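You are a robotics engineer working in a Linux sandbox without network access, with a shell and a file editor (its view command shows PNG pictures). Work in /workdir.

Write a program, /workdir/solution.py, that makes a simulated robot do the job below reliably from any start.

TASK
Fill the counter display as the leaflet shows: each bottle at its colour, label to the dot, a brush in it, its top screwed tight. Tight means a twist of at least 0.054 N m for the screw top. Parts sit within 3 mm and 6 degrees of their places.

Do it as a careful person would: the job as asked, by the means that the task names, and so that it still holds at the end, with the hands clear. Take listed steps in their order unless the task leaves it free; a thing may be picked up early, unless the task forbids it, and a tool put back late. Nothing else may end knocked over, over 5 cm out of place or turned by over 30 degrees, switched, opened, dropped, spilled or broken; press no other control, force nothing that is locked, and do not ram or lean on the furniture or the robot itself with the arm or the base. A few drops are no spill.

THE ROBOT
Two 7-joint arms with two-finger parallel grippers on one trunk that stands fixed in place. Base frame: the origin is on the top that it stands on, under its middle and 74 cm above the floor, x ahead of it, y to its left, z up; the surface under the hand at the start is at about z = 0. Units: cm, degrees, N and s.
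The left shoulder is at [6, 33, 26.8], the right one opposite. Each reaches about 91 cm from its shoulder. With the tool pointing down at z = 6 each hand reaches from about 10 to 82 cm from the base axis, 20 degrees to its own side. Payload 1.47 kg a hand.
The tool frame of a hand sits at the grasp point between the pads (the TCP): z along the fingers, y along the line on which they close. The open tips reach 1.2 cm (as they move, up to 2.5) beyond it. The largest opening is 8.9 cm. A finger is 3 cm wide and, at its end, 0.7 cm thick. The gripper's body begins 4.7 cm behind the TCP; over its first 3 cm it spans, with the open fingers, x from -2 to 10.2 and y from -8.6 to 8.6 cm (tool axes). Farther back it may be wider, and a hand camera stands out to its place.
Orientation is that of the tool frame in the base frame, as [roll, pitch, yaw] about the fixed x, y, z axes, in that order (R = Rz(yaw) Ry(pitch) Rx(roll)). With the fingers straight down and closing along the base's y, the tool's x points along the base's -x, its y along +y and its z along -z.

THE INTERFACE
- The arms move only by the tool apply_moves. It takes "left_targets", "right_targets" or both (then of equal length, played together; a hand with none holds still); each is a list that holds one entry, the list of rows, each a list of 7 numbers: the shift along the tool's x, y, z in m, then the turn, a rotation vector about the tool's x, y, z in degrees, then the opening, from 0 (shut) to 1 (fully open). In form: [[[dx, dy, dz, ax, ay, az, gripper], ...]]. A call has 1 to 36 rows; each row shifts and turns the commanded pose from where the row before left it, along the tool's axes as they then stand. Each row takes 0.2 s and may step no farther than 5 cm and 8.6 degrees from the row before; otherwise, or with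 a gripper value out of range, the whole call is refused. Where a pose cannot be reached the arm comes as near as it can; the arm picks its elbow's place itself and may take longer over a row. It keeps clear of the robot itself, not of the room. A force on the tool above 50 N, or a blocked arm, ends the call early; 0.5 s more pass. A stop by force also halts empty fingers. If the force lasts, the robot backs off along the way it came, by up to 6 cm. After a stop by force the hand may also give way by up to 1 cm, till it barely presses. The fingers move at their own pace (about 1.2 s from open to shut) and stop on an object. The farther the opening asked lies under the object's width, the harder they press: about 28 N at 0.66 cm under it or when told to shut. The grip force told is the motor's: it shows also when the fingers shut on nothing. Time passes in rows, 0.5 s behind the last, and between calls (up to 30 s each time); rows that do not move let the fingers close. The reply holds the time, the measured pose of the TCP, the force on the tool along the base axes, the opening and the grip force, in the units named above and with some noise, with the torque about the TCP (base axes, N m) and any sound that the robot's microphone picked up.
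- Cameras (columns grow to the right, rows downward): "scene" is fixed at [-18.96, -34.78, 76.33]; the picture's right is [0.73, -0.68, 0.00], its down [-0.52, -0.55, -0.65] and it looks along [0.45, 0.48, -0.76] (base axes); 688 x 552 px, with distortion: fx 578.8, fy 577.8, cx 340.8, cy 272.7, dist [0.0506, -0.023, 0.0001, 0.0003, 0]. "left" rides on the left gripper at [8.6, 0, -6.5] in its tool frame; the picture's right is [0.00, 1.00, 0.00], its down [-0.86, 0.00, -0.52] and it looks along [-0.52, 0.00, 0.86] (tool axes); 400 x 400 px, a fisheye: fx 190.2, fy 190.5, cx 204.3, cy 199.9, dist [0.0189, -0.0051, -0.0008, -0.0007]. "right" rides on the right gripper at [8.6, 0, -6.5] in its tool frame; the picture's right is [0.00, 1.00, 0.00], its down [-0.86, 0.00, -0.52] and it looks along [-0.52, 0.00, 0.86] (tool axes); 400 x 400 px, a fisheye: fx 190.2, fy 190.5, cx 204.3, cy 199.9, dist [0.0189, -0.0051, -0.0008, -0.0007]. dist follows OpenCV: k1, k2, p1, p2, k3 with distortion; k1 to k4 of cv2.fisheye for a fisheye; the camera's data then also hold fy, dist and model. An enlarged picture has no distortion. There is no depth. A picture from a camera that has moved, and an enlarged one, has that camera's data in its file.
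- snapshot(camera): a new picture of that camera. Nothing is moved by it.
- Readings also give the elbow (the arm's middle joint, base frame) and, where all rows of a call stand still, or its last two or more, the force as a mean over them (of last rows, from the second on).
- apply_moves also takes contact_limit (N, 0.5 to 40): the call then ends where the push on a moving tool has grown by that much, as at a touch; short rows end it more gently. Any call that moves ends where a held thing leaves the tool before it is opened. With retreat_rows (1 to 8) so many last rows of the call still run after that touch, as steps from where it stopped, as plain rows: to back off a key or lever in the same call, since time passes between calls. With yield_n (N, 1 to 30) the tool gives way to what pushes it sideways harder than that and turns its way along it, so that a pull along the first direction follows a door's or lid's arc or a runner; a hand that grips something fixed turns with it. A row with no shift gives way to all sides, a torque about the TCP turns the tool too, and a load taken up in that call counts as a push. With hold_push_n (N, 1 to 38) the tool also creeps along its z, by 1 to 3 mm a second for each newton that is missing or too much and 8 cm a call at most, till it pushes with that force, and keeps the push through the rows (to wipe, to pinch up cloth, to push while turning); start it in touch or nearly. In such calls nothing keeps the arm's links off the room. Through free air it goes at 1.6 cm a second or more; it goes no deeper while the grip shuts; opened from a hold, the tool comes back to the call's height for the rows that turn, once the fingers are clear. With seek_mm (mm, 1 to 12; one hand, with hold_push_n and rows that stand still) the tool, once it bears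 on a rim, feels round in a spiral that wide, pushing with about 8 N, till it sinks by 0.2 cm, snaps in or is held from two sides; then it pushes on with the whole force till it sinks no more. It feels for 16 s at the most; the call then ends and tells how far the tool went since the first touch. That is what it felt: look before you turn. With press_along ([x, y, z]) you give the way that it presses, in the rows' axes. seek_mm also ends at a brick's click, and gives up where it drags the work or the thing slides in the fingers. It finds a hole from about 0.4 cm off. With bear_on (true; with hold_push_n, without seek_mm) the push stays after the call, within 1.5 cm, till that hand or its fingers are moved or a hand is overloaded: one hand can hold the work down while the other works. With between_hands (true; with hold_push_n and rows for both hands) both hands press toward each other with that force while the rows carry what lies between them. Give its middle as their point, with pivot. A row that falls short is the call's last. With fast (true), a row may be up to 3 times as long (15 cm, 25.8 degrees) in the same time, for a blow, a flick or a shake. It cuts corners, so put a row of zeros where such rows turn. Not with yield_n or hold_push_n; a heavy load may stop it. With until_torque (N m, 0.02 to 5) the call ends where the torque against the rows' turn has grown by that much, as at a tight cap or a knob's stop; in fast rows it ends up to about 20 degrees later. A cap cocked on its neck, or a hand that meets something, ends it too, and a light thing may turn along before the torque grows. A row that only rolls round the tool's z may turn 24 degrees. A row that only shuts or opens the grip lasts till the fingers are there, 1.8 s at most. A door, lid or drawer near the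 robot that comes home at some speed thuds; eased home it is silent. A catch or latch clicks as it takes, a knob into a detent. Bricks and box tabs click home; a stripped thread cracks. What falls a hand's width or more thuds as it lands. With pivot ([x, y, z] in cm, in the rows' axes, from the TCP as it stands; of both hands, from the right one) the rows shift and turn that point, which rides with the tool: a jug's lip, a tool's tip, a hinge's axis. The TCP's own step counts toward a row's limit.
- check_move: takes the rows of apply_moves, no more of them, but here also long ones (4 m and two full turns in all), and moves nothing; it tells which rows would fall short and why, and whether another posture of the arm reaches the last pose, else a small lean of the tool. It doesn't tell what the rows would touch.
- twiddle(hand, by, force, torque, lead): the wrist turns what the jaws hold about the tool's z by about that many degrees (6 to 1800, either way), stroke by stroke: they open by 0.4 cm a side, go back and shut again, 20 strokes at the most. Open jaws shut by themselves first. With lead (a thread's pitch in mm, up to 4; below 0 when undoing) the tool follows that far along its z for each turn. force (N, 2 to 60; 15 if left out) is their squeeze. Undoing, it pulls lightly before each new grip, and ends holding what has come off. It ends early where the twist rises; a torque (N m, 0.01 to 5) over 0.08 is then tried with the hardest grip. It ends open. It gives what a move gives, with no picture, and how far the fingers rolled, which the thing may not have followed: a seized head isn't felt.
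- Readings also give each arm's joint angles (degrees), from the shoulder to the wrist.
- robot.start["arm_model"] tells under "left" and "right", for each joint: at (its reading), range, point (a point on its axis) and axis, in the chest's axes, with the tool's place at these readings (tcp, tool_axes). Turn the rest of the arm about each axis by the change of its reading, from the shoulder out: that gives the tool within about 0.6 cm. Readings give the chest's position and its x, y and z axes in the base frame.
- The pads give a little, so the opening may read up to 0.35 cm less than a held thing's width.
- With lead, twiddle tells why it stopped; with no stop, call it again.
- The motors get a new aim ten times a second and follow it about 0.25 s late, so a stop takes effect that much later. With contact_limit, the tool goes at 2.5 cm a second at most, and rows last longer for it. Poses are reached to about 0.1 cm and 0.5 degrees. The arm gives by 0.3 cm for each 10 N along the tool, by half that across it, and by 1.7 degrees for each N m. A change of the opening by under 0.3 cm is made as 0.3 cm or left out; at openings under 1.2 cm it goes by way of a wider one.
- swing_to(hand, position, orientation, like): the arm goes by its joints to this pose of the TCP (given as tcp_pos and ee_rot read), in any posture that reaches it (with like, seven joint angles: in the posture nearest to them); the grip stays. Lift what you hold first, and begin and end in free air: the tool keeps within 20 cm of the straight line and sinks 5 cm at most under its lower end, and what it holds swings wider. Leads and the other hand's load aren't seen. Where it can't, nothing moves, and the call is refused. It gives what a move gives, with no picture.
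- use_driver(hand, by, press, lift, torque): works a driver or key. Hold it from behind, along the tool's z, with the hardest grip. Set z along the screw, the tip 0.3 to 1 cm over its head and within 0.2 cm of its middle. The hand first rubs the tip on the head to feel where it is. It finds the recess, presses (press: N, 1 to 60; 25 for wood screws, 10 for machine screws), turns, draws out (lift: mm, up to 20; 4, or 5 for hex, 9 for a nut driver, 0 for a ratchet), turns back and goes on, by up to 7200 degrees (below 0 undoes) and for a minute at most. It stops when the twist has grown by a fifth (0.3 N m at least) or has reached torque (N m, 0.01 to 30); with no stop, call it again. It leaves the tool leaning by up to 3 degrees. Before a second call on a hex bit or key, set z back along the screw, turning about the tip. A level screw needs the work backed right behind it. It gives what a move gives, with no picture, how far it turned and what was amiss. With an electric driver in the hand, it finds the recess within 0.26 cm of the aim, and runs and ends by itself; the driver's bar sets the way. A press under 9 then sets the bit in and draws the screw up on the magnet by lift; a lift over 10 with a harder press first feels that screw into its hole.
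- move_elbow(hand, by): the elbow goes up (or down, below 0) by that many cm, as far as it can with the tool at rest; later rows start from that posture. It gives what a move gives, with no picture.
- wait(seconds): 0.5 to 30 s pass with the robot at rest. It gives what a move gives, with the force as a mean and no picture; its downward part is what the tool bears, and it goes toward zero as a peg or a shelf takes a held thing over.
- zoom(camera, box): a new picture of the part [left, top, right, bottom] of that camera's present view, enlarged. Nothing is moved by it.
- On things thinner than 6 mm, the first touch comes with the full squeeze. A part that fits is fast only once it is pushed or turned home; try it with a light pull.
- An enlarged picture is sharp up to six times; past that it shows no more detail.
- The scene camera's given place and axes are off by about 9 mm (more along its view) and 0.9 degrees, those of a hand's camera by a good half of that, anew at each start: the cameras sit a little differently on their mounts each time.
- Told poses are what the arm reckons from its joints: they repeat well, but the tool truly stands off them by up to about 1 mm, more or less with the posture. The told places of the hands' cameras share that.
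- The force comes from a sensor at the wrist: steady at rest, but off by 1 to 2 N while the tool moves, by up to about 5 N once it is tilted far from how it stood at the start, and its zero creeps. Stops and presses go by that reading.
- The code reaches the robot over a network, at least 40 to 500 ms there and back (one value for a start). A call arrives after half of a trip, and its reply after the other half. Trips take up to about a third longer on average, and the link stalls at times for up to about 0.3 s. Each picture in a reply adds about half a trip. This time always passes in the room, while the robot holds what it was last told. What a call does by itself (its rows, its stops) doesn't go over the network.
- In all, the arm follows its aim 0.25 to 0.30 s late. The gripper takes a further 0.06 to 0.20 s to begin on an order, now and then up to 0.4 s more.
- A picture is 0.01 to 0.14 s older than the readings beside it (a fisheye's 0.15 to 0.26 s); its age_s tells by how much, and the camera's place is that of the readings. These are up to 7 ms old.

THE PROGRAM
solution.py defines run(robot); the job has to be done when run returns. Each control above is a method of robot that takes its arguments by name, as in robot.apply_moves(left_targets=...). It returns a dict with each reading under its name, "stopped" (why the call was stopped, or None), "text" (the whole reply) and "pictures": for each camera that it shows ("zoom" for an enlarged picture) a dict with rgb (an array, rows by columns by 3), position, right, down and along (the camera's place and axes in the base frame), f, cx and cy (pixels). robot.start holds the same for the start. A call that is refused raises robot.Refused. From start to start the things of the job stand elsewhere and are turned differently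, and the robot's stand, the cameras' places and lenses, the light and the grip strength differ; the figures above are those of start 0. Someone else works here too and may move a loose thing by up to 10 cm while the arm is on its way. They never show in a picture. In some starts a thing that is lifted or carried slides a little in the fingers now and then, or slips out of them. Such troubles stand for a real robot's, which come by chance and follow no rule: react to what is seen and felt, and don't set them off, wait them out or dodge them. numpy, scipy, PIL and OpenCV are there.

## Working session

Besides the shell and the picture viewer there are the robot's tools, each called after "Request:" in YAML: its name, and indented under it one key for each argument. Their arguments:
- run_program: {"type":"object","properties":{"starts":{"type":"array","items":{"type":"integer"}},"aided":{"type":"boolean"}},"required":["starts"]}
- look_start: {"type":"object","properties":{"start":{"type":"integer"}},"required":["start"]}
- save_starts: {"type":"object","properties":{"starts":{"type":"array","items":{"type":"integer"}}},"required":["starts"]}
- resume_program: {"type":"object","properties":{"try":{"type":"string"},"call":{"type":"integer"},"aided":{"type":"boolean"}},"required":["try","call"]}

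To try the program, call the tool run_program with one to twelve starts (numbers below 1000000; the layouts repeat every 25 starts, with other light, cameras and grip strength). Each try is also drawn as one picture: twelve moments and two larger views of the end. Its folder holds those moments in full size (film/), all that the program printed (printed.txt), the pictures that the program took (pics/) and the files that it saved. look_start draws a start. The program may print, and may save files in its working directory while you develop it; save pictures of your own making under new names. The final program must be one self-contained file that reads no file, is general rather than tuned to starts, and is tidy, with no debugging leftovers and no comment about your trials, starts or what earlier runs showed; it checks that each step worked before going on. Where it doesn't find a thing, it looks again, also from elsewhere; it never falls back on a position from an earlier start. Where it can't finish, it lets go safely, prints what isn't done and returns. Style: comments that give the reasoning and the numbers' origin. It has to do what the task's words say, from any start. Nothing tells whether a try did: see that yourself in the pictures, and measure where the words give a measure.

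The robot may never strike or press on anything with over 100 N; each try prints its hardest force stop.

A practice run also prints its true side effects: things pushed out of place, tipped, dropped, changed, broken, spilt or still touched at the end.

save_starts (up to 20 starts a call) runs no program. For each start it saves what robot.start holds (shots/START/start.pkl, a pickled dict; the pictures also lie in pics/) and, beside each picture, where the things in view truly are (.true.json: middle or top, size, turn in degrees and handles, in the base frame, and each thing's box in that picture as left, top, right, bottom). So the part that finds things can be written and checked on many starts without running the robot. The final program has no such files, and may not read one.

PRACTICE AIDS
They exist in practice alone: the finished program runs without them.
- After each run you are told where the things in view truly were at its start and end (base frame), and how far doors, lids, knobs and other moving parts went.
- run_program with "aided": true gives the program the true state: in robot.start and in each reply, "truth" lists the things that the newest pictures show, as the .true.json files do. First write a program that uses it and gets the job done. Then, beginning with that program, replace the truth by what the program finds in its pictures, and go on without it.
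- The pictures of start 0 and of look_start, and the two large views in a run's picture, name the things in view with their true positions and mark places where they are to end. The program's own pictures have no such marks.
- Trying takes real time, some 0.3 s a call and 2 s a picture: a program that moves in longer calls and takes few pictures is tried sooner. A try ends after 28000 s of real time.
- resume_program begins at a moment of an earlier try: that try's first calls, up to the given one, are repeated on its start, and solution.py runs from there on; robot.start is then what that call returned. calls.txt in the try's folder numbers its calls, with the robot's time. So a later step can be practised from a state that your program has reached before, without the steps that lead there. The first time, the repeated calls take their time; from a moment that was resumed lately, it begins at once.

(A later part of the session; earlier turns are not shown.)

```bash
cd /workdir; cat src/25_fitting.py src/30_arm.py src/40_hand.py
```

```text
# ======================================================================================
# Fitting shapes to pictures: first a coarse search, then their outlines
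# ======================================================================================

def circle(radius, z, count=24):
    a = np.linspace(0, 2 * np.pi, count, endpoint=False)
    return np.c_[radius * np.cos(a), radius * np.sin(a), np.full(count, z)]


def patch(middle, half, pitch, z):
    """A level square of points about a middle."""
    steps = pitch * np.arange(-round(half / pitch), round(half / pitch) + 1)
    return grid(middle[0] + steps, middle[1] + steps, [z])[:, :, 0]


def correlate(values, weights):
    return cv2.filter2D(values.astype(np.float32), -1, weights.astype(np.float32),
                        borderType=cv2.BORDER_CONSTANT)


def contrast(inside, outside):
    """Weights that give the mean of one region less the mean of another."""
    return inside / inside.sum() - outside / outside.sum()


def within(local, middle, half):
    return np.all(np.abs(local[..., :2] - middle) <= half, axis=-1)


def best_place(points, scores, yaws, near=None, reach=None):
    """The best score and its pose, from scores(yaw) on a patch of points."""
    barred = 0.0 if near is None else 1e6 * (norm(points[..., :2] - near[:2]) > reach)
    best = (-np.inf, None)
    for yaw in yaws:
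        score = scores(yaw) - barred
        i = np.unravel_index(score.argmax(), score.shape)
        if score[i] > best[0]:
            best = (float(score[i]), upright(points[i] * (1, 1, 0), yaw))
    return best


def outline(picture, points, count=64):
    """Points spread along the outline of a convex shape, and its normals in the picture."""
    pixels = picture.project(points)
    ring = cv2.convexHull(pixels.astype(np.float32), returnPoints=False)[:, 0]
    sides = np.roll(pixels[ring], -1, axis=0) - pixels[ring]
    ends = np.cumsum(norm(sides))
    places = (np.arange(count) + 0.5) / count * ends[-1]
    i = np.searchsorted(ends, places)
    share = ((ends[i] - places) / norm(sides[i]))[:, None]
    return (share * points[ring[i]] + (1 - share) * points[np.roll(ring, -1)[i]],
            unit(sides[i, ::-1] * (1, -1)))


def slide_on_table(pose, change, about):
    """Shift a pose along x and y and, with a third number, turn it about the vertical."""
    turned = rot("z", np.degrees(change[2]) if len(change) > 2 else 0.0)
    return Pose(about + turned @ (pose.p - about) + (change[0], change[1], 0), turned @ pose.R)


def fit_outline(views, points, pose, freedoms=3, reaches=(0.4, 0.25, 0.15, 0.1), counts=None):
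    """Move a convex shape until its outline lies where each view's image falls off.

    views are pairs of a picture and an image of it that is high on the shape. Blur makes a
    shape look larger or smaller all round, so each view's outline may also grow.
    counts(picture, points, normals) may tell which parts of the outline are to be used.
    Gives the pose, the share of the outline that fits, and the growth.
    """
    for reach in reaches:
        about = pose.at(points.mean(axis=0))
        offsets = np.linspace(-reach, reach, 41)
        slopes, misses, strengths, whole = [], [], [], 0
        for index, (picture, image) in enumerate(views):
            edge, normals = outline(picture, pose.at(points))
            scale = picture.focal[0] / picture.camera.local(about)[2]    # pixels to the cm
            pixels = picture.project(edge)
            probes = pixels[:, None] + normals[:, None] * (offsets * scale)[:, None]
            apron = normals[:, None] * max(1.5, 0.04 * scale)
            fall = picture.read(image, probes - apron) - picture.read(image, probes + apron)
            used = counts(picture, edge, normals) if counts else np.full(len(edge), True)
            seen, whole = used & picture.inside(probes, 3).all(axis=1), whole + used.sum()
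            fall *= 1 - 0.3 * (offsets / reach) ** 2
            peak = np.maximum(fall - 0.7 * fall.max(axis=1, keepdims=True), 0) + 1e-9
            peak[np.abs(offsets - offsets[fall.argmax(axis=1), None]) > 0.08] = 0
            misses.append((peak @ offsets / peak.sum(axis=1))[seen])
            strengths.append(fall.max(axis=1)[seen])
            nudged = [slide_on_table(pose, change, about).at(pose.local(edge))
                      for change in 0.01 * np.eye(freedoms)]
            slope = [np.sum((picture.project(p) - pixels) * normals, axis=1) / (0.01 * scale)
                     for p in nudged]
            growth = np.tile(np.arange(len(views)) == index, (len(edge), 1))
            slopes.append(np.c_[np.transpose(slope), growth][seen])
        slopes, misses, strengths = map(np.concatenate, (slopes, misses, strengths))
        sharp = strengths > 0.12
        if sharp.sum() < 12:
            return pose, 0.0, 0.0
        weights = sharp * np.minimum(strengths, 0.4) / 0.4
        damping = np.diag([0.05] * freedoms + [3.0] * len(views))
        left = misses * 0
        for _ in range(5):
            robust = weights / (1 + (left / (0.2 * reach)) ** 2)
            change = np.linalg.solve(slopes.T * robust @ slopes + damping,
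                                     slopes.T @ (robust * misses))
            left = misses - slopes @ change
        pose = slide_on_table(pose, change[:freedoms], about)
    fitting = np.sum(sharp & (np.abs(left) < 0.6 * reach))
    return pose, fitting / max(len(sharp), 0.62 * whole), float(change[freedoms:].mean())


# ======================================================================================
# The arms' shape and reach
# ======================================================================================

# The joints' axes and the links' lengths of arm_model with all joints at zero. The left
# arm is the mirror image of the right one.
JOINT_AXES = "zyzyzyz"
UPPER_ARM = vec(5.25, 0, 29.3)
FOREARM = vec(-7.75, 0, 34.25)
WRIST_TO_TCP = vec(-7.6, 0, 24.68)
TOOL_AT_ZERO = np.diag([-1.0, -1.0, 1.0])
FULL_OPENING = 8.88

# Balls (x, y, z, radius) that cover the links, read off side views of the arm. Links 1
# to 3 count from the shoulder, link 4 from the elbow, links 5 and 6 from the wrist.
LINK_BALLS = {
    1: [(0.9, 0, -7.5, 4.8), (-0.2, -0.4, 0.2, 5.8), (1.9, -2.1, -0.2, 3.8)],
    2: [(0, 8.5, 0, 4.7), (0, 8.5, 7, 4.3), (0, 4, 12, 4.7), (0, 0, 16, 4.6)],
    3: [(1, 1.5, 22, 4.5), (5.25, 5, 29.3, 4.3), (5.25, -1, 29.3, 4.3)],
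    4: [(0, -7.5, 0, 4.4), (-4.5, -6, 5.5, 4.3), (-7.75, -1, 11, 4.4)],
    5: [(0, 0, -16, 4.0), (0, -2.5, -11, 3.8), (0, -6, -5.5, 3.2), (0, -5.5, 0, 3.8)],
    6: [(0, 0, 0, 3.9), (-7.6, 0, -0.8, 3.9), (-4, 0, 2.5, 3.9), (-7.6, 0, 5, 3.9)],
}
BALL_LINK = np.array([link for link, balls in LINK_BALLS.items() for _ in balls])
BALLS = np.array([ball for balls in LINK_BALLS.values() for ball in balls], float)

# The robot keeps clear of itself as if its parts were thicker by a guard, which was
# measured with check_move. Most parts have the same one.
GUARD = 0.8

# Balls (x, y, z, radius, guard) for the gripper's body, its camera and the box on its back.
BODY_BALLS = np.array(
    [(0, y, -6.6, 2.5, 0.9) for y in (-3, 0, 3)] + [(0, y, -10, 3.2, 0.9) for y in (-2.2, 2.2)]
    + [(0, y, -14.5, 3.9, 0.3) for y in (-1, 1)]
    + [(9.3, 0, -8.1, 2.3, 0), (5.5, 0, -11.3, 1.2, 0), (-4.5, 0, -10, 2.3, 0)], float)
FINGER_BALLS = 28   # so many of hand_balls() belong to the fingers


def tip_reach(opening):
    """How far the tips stand beyond the TCP: they swing on links of 5.5 cm."""
    return np.sqrt(5.5 ** 2 - (opening / 2 - 0.85) ** 2) - 3.0


def hand_balls(opening):
    """Balls that cover the hand: pads (3.1 by 0.7 cm), the bars behind them, the links."""
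    tip, y = tip_reach(opening), opening / 2
    finger = [(x, y + 0.35, tip - back, 0.36, GUARD)
              for x in (-1.2, 0, 1.2) for back in (0.36, 1.7, 3.2)]
    finger += [(0, y + 0.7, tip - 1.6, 0.8, 0.9), (0, y + 0.7, tip - 3.0, 0.8, 0.9),
               (0, y + 1.2, tip - 4.6, 1.5, 0.6), (0, y + 3.0, tip - 5.9, 1.0, 0.4),
               (0, 5.0 + 0.62 * y, -3.6 - 0.7 * y, 1.0, 0.4)]
    finger = np.array(finger, float)
    return np.vstack([finger, finger * (1, -1, 1, 1, 1), BODY_BALLS])


def with_load(balls, kind, hold):
    """The hand's balls and those of a thing that it holds."""
    load = vec(*LOAD_BALLS[kind])
    return np.vstack([balls, np.c_[hold.at(load[:, :3]), load[:, 3], np.full(len(load), GUARD)]])


class Kinematics:
    """Forward and inverse kinematics of one arm, on arrays of postures in degrees."""

    def __init__(self, start, side):
        model = start["arm_model"][side]
        self.shoulder = vec(*start["chest position"]) + model["point"][0]
        self.range = np.array(model["range"], float)
        self.mirror = np.diag([1.0, -1.0 if side == "left" else 1.0, 1.0])

    def chain(self, q):
        """Each link's origin and axes, and the TCP, for a right arm at the origin."""
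        R, origin, links = np.eye(3), np.zeros((len(q), 3)), []
        for joint, axis in enumerate(JOINT_AXES):
            if joint in (3, 4, 6):
                origin = origin + R @ {3: UPPER_ARM, 4: FOREARM, 6: WRIST_TO_TCP}[joint]
            R = R @ rot(axis, q[:, joint])
            links.append((origin, R))
        return links

    def forward(self, q):
        """The TCP's places, the tool's axes and the middles of the links' balls."""
        links = self.chain(q)
        middles = [origin[:, None] + BALLS[BALL_LINK == link, :3] @ R.swapaxes(1, 2)
                   for link, (origin, R) in enumerate(links, start=1)]
        tcp, R = links[-1]
        return (tcp @ self.mirror + self.shoulder,
                self.mirror @ R @ TOOL_AT_ZERO @ self.mirror,
                np.concatenate(middles, axis=1) @ self.mirror + self.shoulder)

    def pose(self, q):
        p, R, _ = self.forward(q[None])
        return Pose(p[0], R[0])

    def follow(self, q, pose, rounds=3):
        """Where postures go for a pose nearby: the robot takes the least joint motion.

        Those that don't get there come back as NaN.
        """
        p = (pose.p - self.shoulder) @ self.mirror
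        R7 = self.mirror @ pose.R @ self.mirror @ TOOL_AT_ZERO
        for _ in range(rounds):
            links = self.chain(q)
            tcp, R = links[-1]
            axes = np.stack([R[:, :, "xyz".index(axis)]
                             for axis, (_, R) in zip(JOINT_AXES, links)], axis=1)
            arms = tcp[:, None] - np.stack([origin for origin, _ in links], axis=1)
            J = np.concatenate([np.cross(axes, arms), 30 * axes], axis=2)   # 30 cm a radian
            error = np.hstack([p - tcp, 15 * np.cross(R, R7[None], axis=1).sum(axis=2)])
            weights = np.linalg.solve(J.swapaxes(1, 2) @ J + 0.1 * np.eye(6), error[..., None])
            q = q + np.degrees(J @ weights)[..., 0]
        return np.where(norm(error)[:, None] < 0.3, q, np.nan)

    def inverse(self, pose):
        """Postures for a pose, always in the same order; NaN where one doesn't exist.

        The spare joint is spent on the side of the tool to which the wrist stands off.
        That fixes the wrist and so the elbow's angle; the forearm has to be square to
        the sixth axis, which leaves two swivels, each with two shoulder postures.
        """
        p = self.mirror @ (pose.p - self.shoulder)
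        R7 = self.mirror @ pose.R @ self.mirror @ TOOL_AT_ZERO
        q7 = wrap(np.arange(0.0, 360.0, 6.0) - heading(-p @ R7))
        R6 = R7 @ rot("z", -q7)
        wrist = p - R6 @ WRIST_TO_TCP
        a, b = norm(UPPER_ARM), norm(FOREARM)
        with np.errstate(invalid="ignore"):
            q4 = np.degrees(np.arccos(UPPER_ARM @ FOREARM / (a * b))
                            + np.arccos((norm(wrist) ** 2 - a * a - b * b) / (2 * a * b)))
            bend = rot("y", q4)
            line0 = unit(UPPER_ARM + bend @ FOREARM)
            across0 = np.cross([0.0, 1.0, 0.0], line0)
            line, axis6 = unit(wrist), R6[:, :, 1]
            lean = np.sum(line * axis6, axis=1)
            square = axis6 - lean[:, None] * line
            share = (-lean * np.sum(bend[:, :, 2] * line0, axis=1)
                     / (np.sum(bend[:, :, 2] * across0, axis=1) * norm(square)))[:, None]
            rest = np.sqrt(1 - share ** 2) * np.cross(unit(square), line)
        frame0 = np.stack([line0, across0, np.cross(line0, across0)], axis=1)
        postures = []
        for across in (share * unit(square) + rest, share * unit(square) - rest):
            R3 = np.stack([line, across, np.cross(line, across)], axis=2) @ frame0
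            R56 = (R3 @ bend).swapaxes(1, 2) @ R6
            q5 = np.degrees(np.arctan2(-R56[:, 0, 1], R56[:, 1, 1]))
            q6 = wrap(np.degrees(np.arctan2(-R56[:, 2, 0], R56[:, 2, 2])) - 40) + 40
            for s in (1, -1):
                q1 = np.degrees(np.arctan2(s * R3[:, 1, 2], s * R3[:, 0, 2]))
                q2 = s * np.degrees(np.arccos(np.clip(R3[:, 2, 2], -1, 1)))
                q3 = np.degrees(np.arctan2(s * R3[:, 2, 1], -s * R3[:, 2, 0]))
                postures.append(np.stack([q1, q2, q3, q4, q5, q6, q7], axis=1))
        return np.concatenate(postures)

    def slack(self, q):
        """Degrees left to the nearest joint limit; negative for a posture that is NaN."""
        left = np.minimum(q - self.range[:, 0], self.range[:, 1] - q)
        return np.nan_to_num(left, nan=-1.0).min(axis=-1)


# ======================================================================================
# Moving a hand and looking with it
# ======================================================================================

class Link:
    """The robot's controls, with its newest readings."""

    def __init__(self, robot):
        self.robot, self.readings = robot, robot.start

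    def call(self, control, **arguments):
        try:
            reply = getattr(self.robot, control)(**arguments)
        except self.robot.Refused as refusal:
            raise Refusal(str(refusal)) from refusal
        if "left_tcp_pos" in reply:
            self.readings = reply
        return reply


class Hand:
    def __init__(self, link, side):
        self.link, self.side = link, side
        self.arm = Kinematics(link.readings, side)
        self.mount = Mount()
        self.lens = link.readings["pictures"][side]
        self.aim = self.pose    # the commanded pose, from which rows count
        self.asked = min(self.opening, FULL_OPENING)
        self.load = None        # the thing that it holds
        self.hold = None        # that thing's pose in the tool frame
        self.width = 0.0        # and its width between the pads
        self.has_missed = False     # the load didn't go in with this hold
        self.failed_postures = []

    def reading(self, name):
        return np.array(self.link.readings[f"{self.side}_{name}"], float)

    @property
    def pose(self):
        turned = Rotation.from_euler("xyz", self.reading("ee_rot"), degrees=True)
        return Pose(self.reading("tcp_pos"), turned.as_matrix())

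    @property
    def posture(self):
        return self.reading("joint angles")

    @property
    def opening(self):
        return float(self.reading("gripper_width"))

    @property
    def is_empty(self):
        """The fingers are told to shut 0.8 cm under the width; the pads give by half that."""
        return self.opening < self.asked + min(0.35, 0.4 * self.width)

    def check_load(self):
        if self.load is not None and self.is_empty:
            thing, self.load = self.load, None
            thing.base = None
            raise Missing(thing, self.pose.p)

    def rows(self, path):
        return [[*(a.local(b.p) / 100).tolist(), *rotvec(a.R.T @ b.R).tolist(),
                 self.asked / FULL_OPENING] for a, b in zip(path, path[1:])]

    def move(self, *poses, step=4.0, angle=8.0, rest=1, **limits):
        """Go straight through the poses and rest some rows. Tells if a limit stopped it."""
        path = along_path([self.aim, *poses], step, angle) + [poses[-1]] * rest
        for first in range(0, len(path) - 1, 36):
            part = path[first:first + 37]
            targets = {f"{self.side}_targets": [self.rows(part)]}
            stopped = self.link.call("apply_moves", **targets, **limits)["stopped"]
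            self.aim = part[-1]
            if stopped:
                # After a stop the commanded pose lies on the path, as far as the tool got.
                here = self.pose
                self.aim = min(along_path(part, 0.02, 0.25),
                               key=lambda p: norm(vec(*p.gap(here)) * (1, 0.1)))
            distance, turned = self.aim.gap(self.pose)
            # The commanded pose isn't told and drifts from the sum of the rows, while the
            # measured one sticks some 0.03 cm off it: halfway between them is the best guess.
            astray = distance > 0.6 or turned > 3.0
            self.aim = self.aim.toward(self.pose, 1.0 if astray else 0.5)
            self.check_load()
            if stopped:
                return stopped
            if astray:
                self.failed_postures.append(self.posture)
                raise Trouble(f"the {self.side} hand fell short by {distance:.1f} cm")
        return None

    def reaches(self, *poses):
        """Ask the robot whether it would get through these poses: it keeps clear of itself."""
        rows = self.rows(along_path([self.aim, *poses], 2.0, 20.0))
        reply = self.link.call("check_move", **{f"{self.side}_targets": [rows]})
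        return "fall short" not in reply["text"]

    def check_reach(self, *poses):
        if not self.reaches(*poses):
            self.failed_postures.append(self.posture)
            raise Refusal(f"the {self.side} arm would fall short from this posture")

    def press(self, force, **seek):
        """Push straight down for a moment; with seek_mm, feel round till the load sinks."""
        targets = {f"{self.side}_targets": [self.rows([self.aim] * 9)]}
        self.link.call("apply_moves", **targets, hold_push_n=force, **seek,
                       press_along=(-UP @ self.aim.R).tolist())
        self.aim = self.pose

    def grip(self, opening):
        self.asked = float(np.clip(opening, 0.0, FULL_OPENING))
        targets = {f"{self.side}_targets": [self.rows([self.aim, self.aim])]}
        self.link.call("apply_moves", **targets)

    def swing(self, posture, pose=None):
        """Go by the joints to a posture; its pose may be given more exactly."""
        pose = pose or self.arm.pose(posture)
        angles = Rotation.from_matrix(pose.R).as_euler("xyz", degrees=True)
        reply = self.link.call("swing_to", hand=self.side, position=pose.p.tolist(),
                               orientation=angles.tolist(), like=posture.tolist())
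        distance, turned = pose.gap(self.pose)
        astray = reply["stopped"] or distance > 1.0 or turned > 4.0
        self.aim = self.pose if astray else pose
        self.check_load()
        if astray:
            raise Trouble(f"the {self.side} arm's swing ended early: {reply['stopped']}")

    def snapshot(self):
        data = self.link.call("snapshot", camera=self.side)["pictures"][self.side]
        return Picture(data, self.pose, self.mount)

    def zoom(self, point, radius):
        """An enlarged picture of a ball about a point, or None if that is out of view."""
        direction = Pose(self.pose.at(self.mount.place), self.pose.R @ CAMERA_AXES).local(point)
        whole = Picture(self.lens, self.pose, self.mount)
        middle, size = whole.pixels(direction), min(whole.rgb.shape[:2])
        if not whole.inside(middle, 20):
            return None
        # Enlarging more than six times shows no more detail.
        half = np.clip(whole.focal[0] * np.arctan(radius / norm(direction)), size / 12, size / 3)
        middle = np.clip(middle, half, size - half)
        box = [int(round(v)) for v in (*(middle - half), *(middle + half))]
        data = self.link.call("zoom", camera=self.side, box=box)["pictures"]["zoom"]
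        return Picture(data, self.pose, self.mount)
```

```bash
cd /workdir; cat src/50_room.py
```

```text
# ======================================================================================
# The room, and ways through it
# ======================================================================================

# The robot's own fixed parts: the post with its plate, pole and head, and for each arm
# a flange, a column and the plugs behind it.
POLE = Pose((0, 0, 11), rot("y", -16.7))
FIXTURES = [(Pose((0, 0, 2)), (10, 10, 4), 5), (Pose((0, 0, 6)), (8, 8, 5), 4),
            (Pose((-2, 0, 9.3)), (18, 5.6, 3.6), 0), (POLE @ Pose((0, 0, 35)), (3.4, 3.4, 72), 1.7),
            (Pose((-20, 0, 81)), (16, 16, 12), 0)]
for _y in (-33, 33):
    FIXTURES += [(Pose((6, _y, 0.5)), (12.7, 12.7, 1.0), 6.35),
                 (Pose((6, _y, 8)), (9.4, 9.4, 16), 4.7), (Pose((-1, _y, 3)), (7, 5, 4), 1)]

# The balls (x, y, z, radius) round the post and the columns that the robot won't enter.
GUARDED = vec((0, 0, 3.4, 4.6), (0, 0, 8.2, 2.7),
              *[(*POLE.at((0, 0, z)), 1.4) for z in range(0, 60, 3)],
              *[(6 + x, y, z, radius) for y in (-33, 33) for x, z, radius
                in ((1.6, 6.4, 6.5), (-2.5, 6.4, 6.6), (1.6, 14.2, 5.3), (-0.8, 13.3, 6.2))])

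# The air to leave round each part. The links get most: the robot picks its elbow's place.
FINGER_AIR, BODY_AIR, LINK_AIR, WALL_AIR = 0.1, 0.5, 2.0, 1.5
# The guards are known to about SURE_AIR; where nothing else goes, the robot is asked for less.
ROBOT_AIR, SURE_AIR = -0.4, 0.6
TRAVEL_AIR = 1.5    # added on the way from one place to another
SWING_AIR = 1.5     # a swing strays from the planned way, as the robot picks its own posture
HIGHEST_THING = 12.0
# Away from its work a hand stays over the height of a bottle, as one may have been moved.
TRAVEL_FLOOR = 5.2
# The leaflet's stand and two wooden risers stand along the far side of the table.
FURNITURE_FROM, FURNITURE_HEIGHT, RISER_HEIGHT = 40.0, 28.0, 12.0


class Furniture:
    """All the space on the far side that no picture has seen through.

    A line of sight is free as far as the table, a known thing or the top of a riser.
    """

    def __init__(self):
        self.corner = vec(FURNITURE_FROM - 12, -110, 0.5)
        self.cells = self.corner + grid(*map(np.arange, (62, 221, FURNITURE_HEIGHT + 12)))
        self.unseen = ((self.cells[..., 0] >= FURNITURE_FROM)
                       & (self.cells[..., 2] < FURNITURE_HEIGHT))
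        self.carve([], [])

    def carve(self, pictures, things):
        for picture in pictures:
            camera = picture.camera
            depth = cv2.erode(picture.bare, np.ones((2, 2))) * 1000
            for pose, size, _ in (box for thing in things for box in thing.boxes()):
                corners = pose.at(box_corners(vec(*size) + 1.4))
                if pose.p[0] > FURNITURE_FROM - 15 and camera.local(corners)[:, 2].min() > 3:
                    cover = np.zeros_like(depth)
                    cv2.fillConvexPoly(cover, cv2.convexHull(np.int32(picture.project(corners))),
                                       norm(pose.p - camera.p) + max(size) / 2 + 1)
                    depth = np.maximum(depth, cover)
            cells = self.cells[self.unseen]
            hidden = picture.sample(cv2.erode(depth, np.ones((2, 2))), cells) < norm(cells - camera.p)
            over_wood = (cells[:, 2] > RISER_HEIGHT + 1) & (picture.sample(picture.wood, cells) > 0.9)
            self.unseen[self.unseen] = hidden & ~over_wood
        # Small clouds in the air are only where the hands stood in the way of each view.
        parts, _ = ndimage.label(ndimage.binary_opening(self.unseen, np.ones((2, 2, 1))))
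        filled = (parts > 0) & (np.bincount(parts.ravel())[parts] > 1000)
        self.field = ndimage.distance_transform_edt(~filled) - 0.8

    def distance(self, points):
        cells = np.moveaxis(points - self.corner, -1, 0)
        return ndimage.map_coordinates(self.field, cells, order=1, mode="nearest")


class Room:
    """What is known to be in the hands' way."""

    def __init__(self, hands):
        self.hands, self.things = hands, []
        # Nothing is assumed about the room beyond the part of the top that was seen.
        self.sides = [-52.0, 52.0]
        self.furniture = Furniture()

    def all(self, kind):
        return [thing for thing in self.things if thing.kind == kind]

    def shift(self, thing, pose):
        """Note a thing's new pose; what sits in it goes along."""
        for rider in self.things:
            if rider.base is thing:
                rider.pose = pose @ thing.pose.inverse() @ rider.pose
        thing.pose = pose

    def other(self, hand):
        return next(other for other in self.hands if other is not hand)

    def parking(self, hand, work):
        """A posture out of the other hand's way: the arm stands up over its base.

        The shoulder is broad, so it turns its narrow side to work that is close by.
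        """
        to_work = hand.arm.mirror @ (work - hand.arm.shoulder)
        posture = vec(0, -25, 0, 55, 0, 35, 0)
        parked = np.abs(hand.posture - posture)[1:].max() < 20
        posture[0] = hand.posture[0] if parked else np.clip(hand.posture[0], -90, 90)
        if norm(to_work[:2]) < 28:
            narrow = np.clip(heading(to_work), -170, 170)
            if not parked or abs(narrow - posture[0]) > 12:
                posture[0] = narrow
        return hand.posture if parked and posture[0] == hand.posture[0] else posture

    def distance(self, points, solids, floor):
        """From points to a floor, the walls, the furniture and the given solids."""
        x, y, z = np.moveaxis(points, -1, 0)
        d = np.minimum(z - floor, np.minimum(y - self.sides[0], self.sides[1] - y) - WALL_AIR)
        d = np.minimum(d, self.furniture.distance(points))
        if not self.things:     # before the table is mapped, things may stand anywhere
            d = np.minimum(d, z - HIGHEST_THING)
        low = z < HIGHEST_THING + 10
        if solids is not None and low.any():
            d[low] = np.minimum(d[low], solids.distance(points[low]))
        return d


class Obstacles:
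    """The room as one arm meets it, with the other arm in a given posture."""

    fixtures = Solids(FIXTURES)

    def __init__(self, room, hand, other_posture, skip=()):
        self.room, self.hand, self.arm = room, hand, hand.arm
        self.floor, self.robot_air = 0.0, ROBOT_AIR
        boxes = [box for thing in room.things if thing not in skip and thing is not hand.load
                 for box in thing.boxes()]
        self.solids = Solids(boxes) if boxes else None
        other = room.other(hand)
        tcp, R, links = other.arm.forward(other_posture[None])
        balls = hand_balls(FULL_OPENING)[FINGER_BALLS // 2 - 5:]
        self.other = np.vstack([np.c_[links[0], BALLS[:, 3] + GUARD],
                                np.c_[Pose(tcp[0], R[0]).at(balls[:, :3]), balls[:, 3] + 2.0]])
        self.guarded = np.vstack([GUARDED, self.other])

    def widened(self, robot_air, floor=0.0):
        wider = copy.copy(self)
        wider.floor, wider.robot_air = floor, robot_air
        return wider

    def for_swings(self, more_air=0.0):
        return self.widened(SWING_AIR + more_air, TRAVEL_FLOOR)

    @staticmethod
    def between(points, radii, others, other_radii):
        square = (np.sum(points ** 2, axis=-1)[..., None] - 2 * points @ others.swapaxes(-1, -2)
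                  + np.sum(others ** 2, axis=-1)[..., None, :])
        return (np.sqrt(np.abs(square)) - radii[:, None] - other_radii).min(axis=(-1, -2))

    def airs_of(self, points, radii, guards, air):
        """For each set of balls, the spare air in the room and toward the robot's guards."""
        room = np.minimum(self.room.distance(points, self.solids, self.floor) - air,
                          self.fixtures.distance(points) - np.minimum(air, BODY_AIR))
        return ((room - radii).min(axis=-1),
                self.between(points, radii + guards, self.guarded[:, :3], self.guarded[:, 3]))

    def hand_airs(self, tcp, R, balls):
        points = tcp[:, None] + balls[:, :3] @ R.swapaxes(1, 2)
        air = np.full(len(balls), BODY_AIR)
        air[:FINGER_BALLS] = FINGER_AIR
        return (*self.airs_of(points, balls[:, 3], balls[:, 4], air), points)

    def arm_airs(self, q, balls):
        tcp, R, links = self.arm.forward(q)
        *airs, points = self.hand_airs(tcp, R, balls)
        moving, thick = BALL_LINK >= 3, BALLS[:, 3] + GUARD
        room, robot = np.minimum(
            airs, self.airs_of(links[:, moving], BALLS[moving, 3], GUARD, LINK_AIR))
        robot = np.minimum(robot, self.between(links[:, ~moving], thick[~moving],
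                                               self.other[:, :3], self.other[:, 3]))
        ends = [(points, balls[:, 3] + balls[:, 4], 4),
                (links[:, BALL_LINK == 6], thick[BALL_LINK == 6], 3),
                (links[:, BALL_LINK == 5], thick[BALL_LINK == 5], 1)]
        for middles, radii, last_link in ends:
            inner = BALL_LINK <= last_link
            robot = np.minimum(robot, self.between(middles, radii, links[:, inner], thick[inner]))
        return room, robot

    def arm_spare(self, q, balls):
        """The spare air in each posture; below zero, something is too close."""
        room, robot = self.arm_airs(q, balls)
        return np.minimum(room, 2 * (robot - self.robot_air))

    def sees(self, posture, camera, target):
        """Whether the line of sight passes everything, this arm included."""
        line = np.linspace(target + UP * 0.5, camera, 40)[:-8]
        width = np.full(len(line), 0.4)
        links = self.arm.forward(posture[None])[2][0]
        blocks = [self.fixtures.distance(line).min() - 0.4,
                  self.between(line, width, self.other[:, :3], self.other[:, 3] - GUARD),
                  self.between(line, width, links, BALLS[:, 3])]
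        if self.solids is not None:
            blocks.append(self.solids.distance(line).min() - 0.4)
        return min(blocks) > 0

    def dots_in_sight(self, display, tool, balls):
        """How many of the display's dots the hand's camera would see well from a pose."""
        camera = Pose(tool.at(CAMERA_PLACE), tool.R @ CAMERA_AXES)
        dots = display.at(DOTS)
        ways = unit(dots - camera.p)
        dots = dots[(ways @ camera.R[:, 2] > 0.62) & (ways[:, 2] < -0.5)]
        if not len(dots):
            return 0
        ends = dots[:, None] + circle(DOT_RADIUS + 0.15, 0.1, 6)
        lines = np.linspace(ends, camera.p, 40, axis=2)[:, :, 1:-7].reshape(len(dots), -1, 3)
        past_hand = self.between(lines, np.full(lines.shape[1], 0.1), tool.at(balls[:, :3]),
                                 balls[:, 3])
        return int(np.sum((past_hand > 0) & (self.solids.distance(lines).min(axis=1) > 0)))

    def way_out(self, posture, balls, more_air=0.0):
        """The nearest posture, in a straight line from this one, that has room for a swing."""
        wider = self.for_swings(more_air)
        if wider.arm_spare(posture[None], balls)[0] >= 0:
            return posture
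        start = self.arm.pose(posture)
        least = min(0.0, self.arm_spare(posture[None], balls)[0] - 0.05)
        ways = vec(UP, *[unit(level(yaw) + UP * rise)
                         for rise in (1, 0) for yaw in range(0, 360, 30)])
        q = np.tile(posture, (len(ways), 1))
        for distance in range(2, 21, 2):
            reached = self.arm.follow(q, Pose(start.p + distance * ways, start.R))
            fine = (self.arm.slack(reached) > 1) & (np.abs(reached - q).max(axis=1) < 20)
            q, ways = reached[fine], ways[fine]
            fine = self.arm_spare(q, balls) >= least if len(q) else []
            q, ways = q[fine], ways[fine]
            if not len(q):
                return None
            spare = wider.arm_spare(q, balls)
            if spare.max() >= 0:
                return q[spare.argmax()]
        return None

    def postures(self, poses, balls, count=1):
        """The best postures that lead straight through the poses, as (cost, first, last)."""
        path = along_path(poses, 3.0, 20.0)
        room, robot, _ = self.hand_airs(np.array([pose.p for pose in path]),
                                        np.array([pose.R for pose in path]), balls)
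        if room.min() < 0 or robot.min() < ROBOT_AIR:
            return []
        first = self.arm.inverse(poses[0])
        first = first[self.arm.slack(first) > 3]
        # An upright elbow (third and fifth joint near zero) keeps the arm over the things
        # and clear of the post; a straight wrist or arm makes the joints race, and a wrist
        # that is bent backward has a long way back.
        cost = (np.abs(first[:, [2, 4]]).sum(axis=1) / 120 + np.abs(first[:, 0]) / 400
                + np.maximum(np.abs(first[:, 2]) - 55, 0) / 40
                + np.abs(first - self.hand.posture).max(axis=1) / 500
                + np.clip(25 - first[:, 5], 0, 25) / 10
                + np.maximum(50 - first[:, 3], 0) / 10)
        for failed in self.hand.failed_postures:
            distance, turned = self.arm.pose(failed).gap(poses[0])
            cost += (5 * np.maximum(1 - np.abs(first - failed).max(axis=1) / 40, 0)
                     + (distance < HOVER + 1 and turned < 10))
        alive, q = np.arange(len(first)), first
        least = np.tile(vec(1.5, SWING_AIR + 0.5), (len(first), 1))
        for pose in path:
            if not len(alive):
                return []
            reached = self.arm.follow(q, pose)
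            fine = (self.arm.slack(reached) > 2) & (np.abs(reached - q).max(axis=1) < 30)
            alive, q = alive[fine], reached[fine]
            if len(alive):
                least[alive] = np.minimum(least[alive], np.transpose(self.arm_airs(q, balls)))
                cost[alive] += np.maximum(10 - self.arm.slack(q), 0) / (10 * len(path))
                fine = np.all(least[alive] >= (0, ROBOT_AIR), axis=1)
                alive, q = alive[fine], q[fine]
        cost = (cost[alive] + (vec(1.5, SWING_AIR + 0.5) - least[alive]) @ (0.8, 1.0)
                + 3 * np.maximum(SURE_AIR - least[alive, 1], 0))
        best = ((cost[i], first[alive[i]], q[i]) for i in np.argsort(cost)[:count + 1])
        return list(itertools.islice((ends for ends in best if all(
            self.way_out(end, balls) is not None for end in ends[1:len(poses) + 1])), count))

    def free_roll(self, posture, way):
        """How many degrees the tool can turn about a top, one way (1) or the other (-1)."""
        start, q = self.arm.pose(posture), [posture]
        for angle in range(15, 346, 15):
            pose = Pose(start.p, rot("z", -way * angle) @ start.R)
            reached = self.arm.follow(q[-1][None], pose)[0]
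            if self.arm.slack(reached) < 1.5 or np.abs(reached - q[-1]).max() > 25:
                break
            q.append(reached)
        balls = hand_balls(TOP_WIDTH + LET_GO["top"])
        spare = self.widened(SURE_AIR).arm_spare(np.array(q), balls)
        return 15 * (np.argmin(np.append(spare >= min(0, spare[0] - 0.05), False)) - 1)

    def route(self, goal, balls, keep_up, seed):
        """Postures that lead from the present one to the goal by straight joint moves.

        keep_up is a direction in the tool frame that has to stay about upright.
        """
        start = self.hand.posture
        ends = np.array([start, goal])
        end_places, end_axes, _ = self.arm.forward(ends)
        end_spares = self.arm_spare(ends, balls) - 0.1
        # The wrist can't change over to its other side (the sixth joint's sign) without a lean.
        lean = 0.9 if start[5] * goal[5] > 0 and seed < 2 else 0.35
        if keep_up is not None:
            lean = min(lean, (end_axes @ keep_up)[:, 2].min() - 0.05)

        def is_free(a, b):
            q = np.linspace(a, b, int(np.abs(b - a)[:6].max() / 2 + abs(b - a)[6] / 6) + 3)
            tcp, R, _ = self.arm.forward(q)
            if keep_up is not None and (R @ keep_up)[:, 2].min() < lean:
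                return False
            # Near either end the way can't be roomier than that end itself.
            gain = 0.1 + 0.1 * np.maximum(-end_spares, 0)
            need = (end_spares + gain * norm(tcp[:, None] - end_places)).min(axis=1)
            need = np.minimum(need, TRAVEL_AIR if seed < 2 else 0.3)
            return all((self.arm_spare(q[part], balls) >= need[part]).all()
                       for part in (np.s_[::5], np.s_[:]))

        def raised(q, by):
            pose = self.arm.pose(q).shifted(by)
            if keep_up is not None and lean > 0.5:
                now = pose.R @ keep_up
                pose.R = turn(np.degrees(np.cross(now, UP))) @ pose.R
            return self.arm.follow(q[None], pose, 8)[0]

        if is_free(start, goal):
            return [goal]
        # Two trees grow from the ends: first just upward, then by turns from a twig and toward
        # a place between the ends, ever more at random.
        random = np.random.default_rng(seed)
        trees = [[[start]], [[goal]]]
        for attempt in range(1200):
            smaller = min(trees, key=len)
            if attempt < 8:
                via = raised(ends[attempt % 2], UP * (5, 10, 16, 24)[attempt // 2])
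            elif attempt % 2 and attempt > 60:
                twig = smaller[random.integers(len(smaller))][-1]
                via = raised(twig + random.normal(0, 15, 7), random.normal(2 * UP, 3))
            else:
                spread = min(attempt / 2, 50)
                via = start + random.uniform(-0.1, 1.1) * (goal - start)
                via = raised(via + random.normal(0, spread, 7), UP * random.uniform(0, 15))
            if self.arm.slack(via) < 3 or self.arm_spare(via[None], balls)[0] < 0:
                continue
            links = [next((branch for branch in sorted(tree, key=lambda b: (
                len(b) * 15 + norm(b[-1] - via)))[:3] if is_free(branch[-1], via)), None)
                for tree in trees]
            if all(links):
                way = links[0] + [via] + links[1][::-1]
                for i in range(len(way) - 2, 0, -1):
                    if is_free(way[i - 1], way[i + 1]):
                        del way[i]
                return way[1:]
            for tree, branch in zip(trees, links):
                if branch:
                    tree.append(branch + [via])
        return None


def ranked(options, solve, usual=0.5):
    """Solutions in the order of their whole cost, solving no more options than needed.

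    options are (cost, option); solve(option) gives None or (further cost, solution). An
    option that is still unsolved is taken to have the usual further cost.
    """
    solved = []
    for index, (cost, option) in enumerate(sorted(options, key=lambda pair: pair[0])[:1500]):
        while solved and solved[0][0] < cost + usual:
            yield heapq.heappop(solved)[2]
        answer = solve(option)
        if answer is not None:
            heapq.heappush(solved, (cost + answer[0], index, answer[1]))
    yield from (solution for _, _, solution in sorted(solved))


class Mover:
    """Takes a hand to a posture, after the other arm has got out of the way."""

    def __init__(self, room):
        self.room, self.working = room, None

    def obstacles(self, hand, work=None, skip=()):
        """With the other arm as it stands, or as it will be parked for work at this place."""
        other = self.room.other(hand)
        posture = other.posture if work is None else self.room.parking(other, work)
        return Obstacles(self.room, hand, posture, skip)

    @staticmethod
    def balls(hand):
        balls = hand_balls(hand.asked if hand.load is None else hand.opening)
        return balls if hand.load is None else with_load(balls, hand.load.kind, hand.hold)

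    def travel(self, hand, goal, pose=None):
        """Swing to a posture; out of a cramped place and into one, go in a straight line."""
        obstacles, balls = self.obstacles(hand), self.balls(hand)
        pose = pose or hand.arm.pose(goal)
        is_open_bottle = hand.load is not None and hand.load.kind == "bottle"
        for attempt in range(4):
            more_air = (0.0, 1.5, 0.0, 3.0)[attempt]
            out, entry = (obstacles.way_out(q, balls, more_air) for q in (hand.posture, goal))
            if out is not None and np.any(out != hand.posture):
                by = hand.arm.pose(out).p - hand.arm.pose(hand.posture).p
                hand.move(hand.aim.shifted(by), rest=0)
            way = obstacles.for_swings(more_air).route(
                goal if entry is None else entry, balls,
                hand.hold.R[:, 2] if is_open_bottle else None, attempt)
            try:
                for posture in self.short_swings(hand, way or []):
                    self.swing(hand, posture, pose if np.all(posture == goal) else None)
            except Refusal:
                continue
            if way is not None:
                if np.any(way[-1] != goal):
                    hand.move(pose, rest=0)
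                return
        hand.failed_postures.append(goal)
        raise Trouble(f"there is no free way for the {hand.side} arm")

    def swing(self, hand, posture, pose, halvings=2):
        """What the robot refuses in one swing, it often does in two."""
        try:
            hand.swing(posture, pose)
        except Refusal:
            if not halvings or np.abs(posture - hand.posture).max() < 10:
                raise
            self.swing(hand, (hand.posture + posture) / 2, None, halvings - 1)
            self.swing(hand, posture, pose, halvings - 1)

    @staticmethod
    def short_swings(hand, way):
        """The way in swings so short that the robot takes them instead of finding its own."""
        for a, b in zip([hand.posture] + way, way):
            for count in itertools.count(1):
                q = np.linspace(a, b, 4 * count + 1)
                tcp = hand.arm.forward(q)[0]
                bulge = tcp[2::4] - (tcp[:-1:4] + tcp[4::4]) / 2
                if norm(bulge).max() < 8 and bulge[:, 2].min() > -2:
                    break
            yield from (*q[4:-1:4], b)

    def park(self, hand, work):
        posture = self.room.parking(hand, work)
        if np.abs(posture - hand.posture).max() < 1:
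            return None
        q = np.linspace(np.append(hand.posture[0], posture[1:]), posture, 12)
        if self.obstacles(hand).for_swings().arm_spare(q, self.balls(hand)).min() >= 0:
            with contextlib.suppress(Trouble):
                return self.travel(hand, posture)
        self.stand_back(self.room.other(hand))
        return self.travel(hand, posture)

    def stand_back(self, hand):
        """Take a hand to its own side, so that the other shoulder has room to turn."""
        obstacles = self.obstacles(hand)
        for yaw in (0, 45, -45, 90, -90, 180):
            pose = Pose((32, 0.6 * hand.arm.shoulder[1], 26), rot("z", yaw) @ hand.aim.R)
            for _, posture, _ in obstacles.postures([pose], self.balls(hand)):
                return self.travel(hand, posture, pose)
        return None

    def go(self, hand, posture, pose, work):
        self.park(self.room.other(hand), work)
        self.working = hand
        self.travel(hand, posture, pose)

    def cost_of(self, hand):
        """Changing hands takes time."""
        return 0.0 if hand is self.working else 0.8
```

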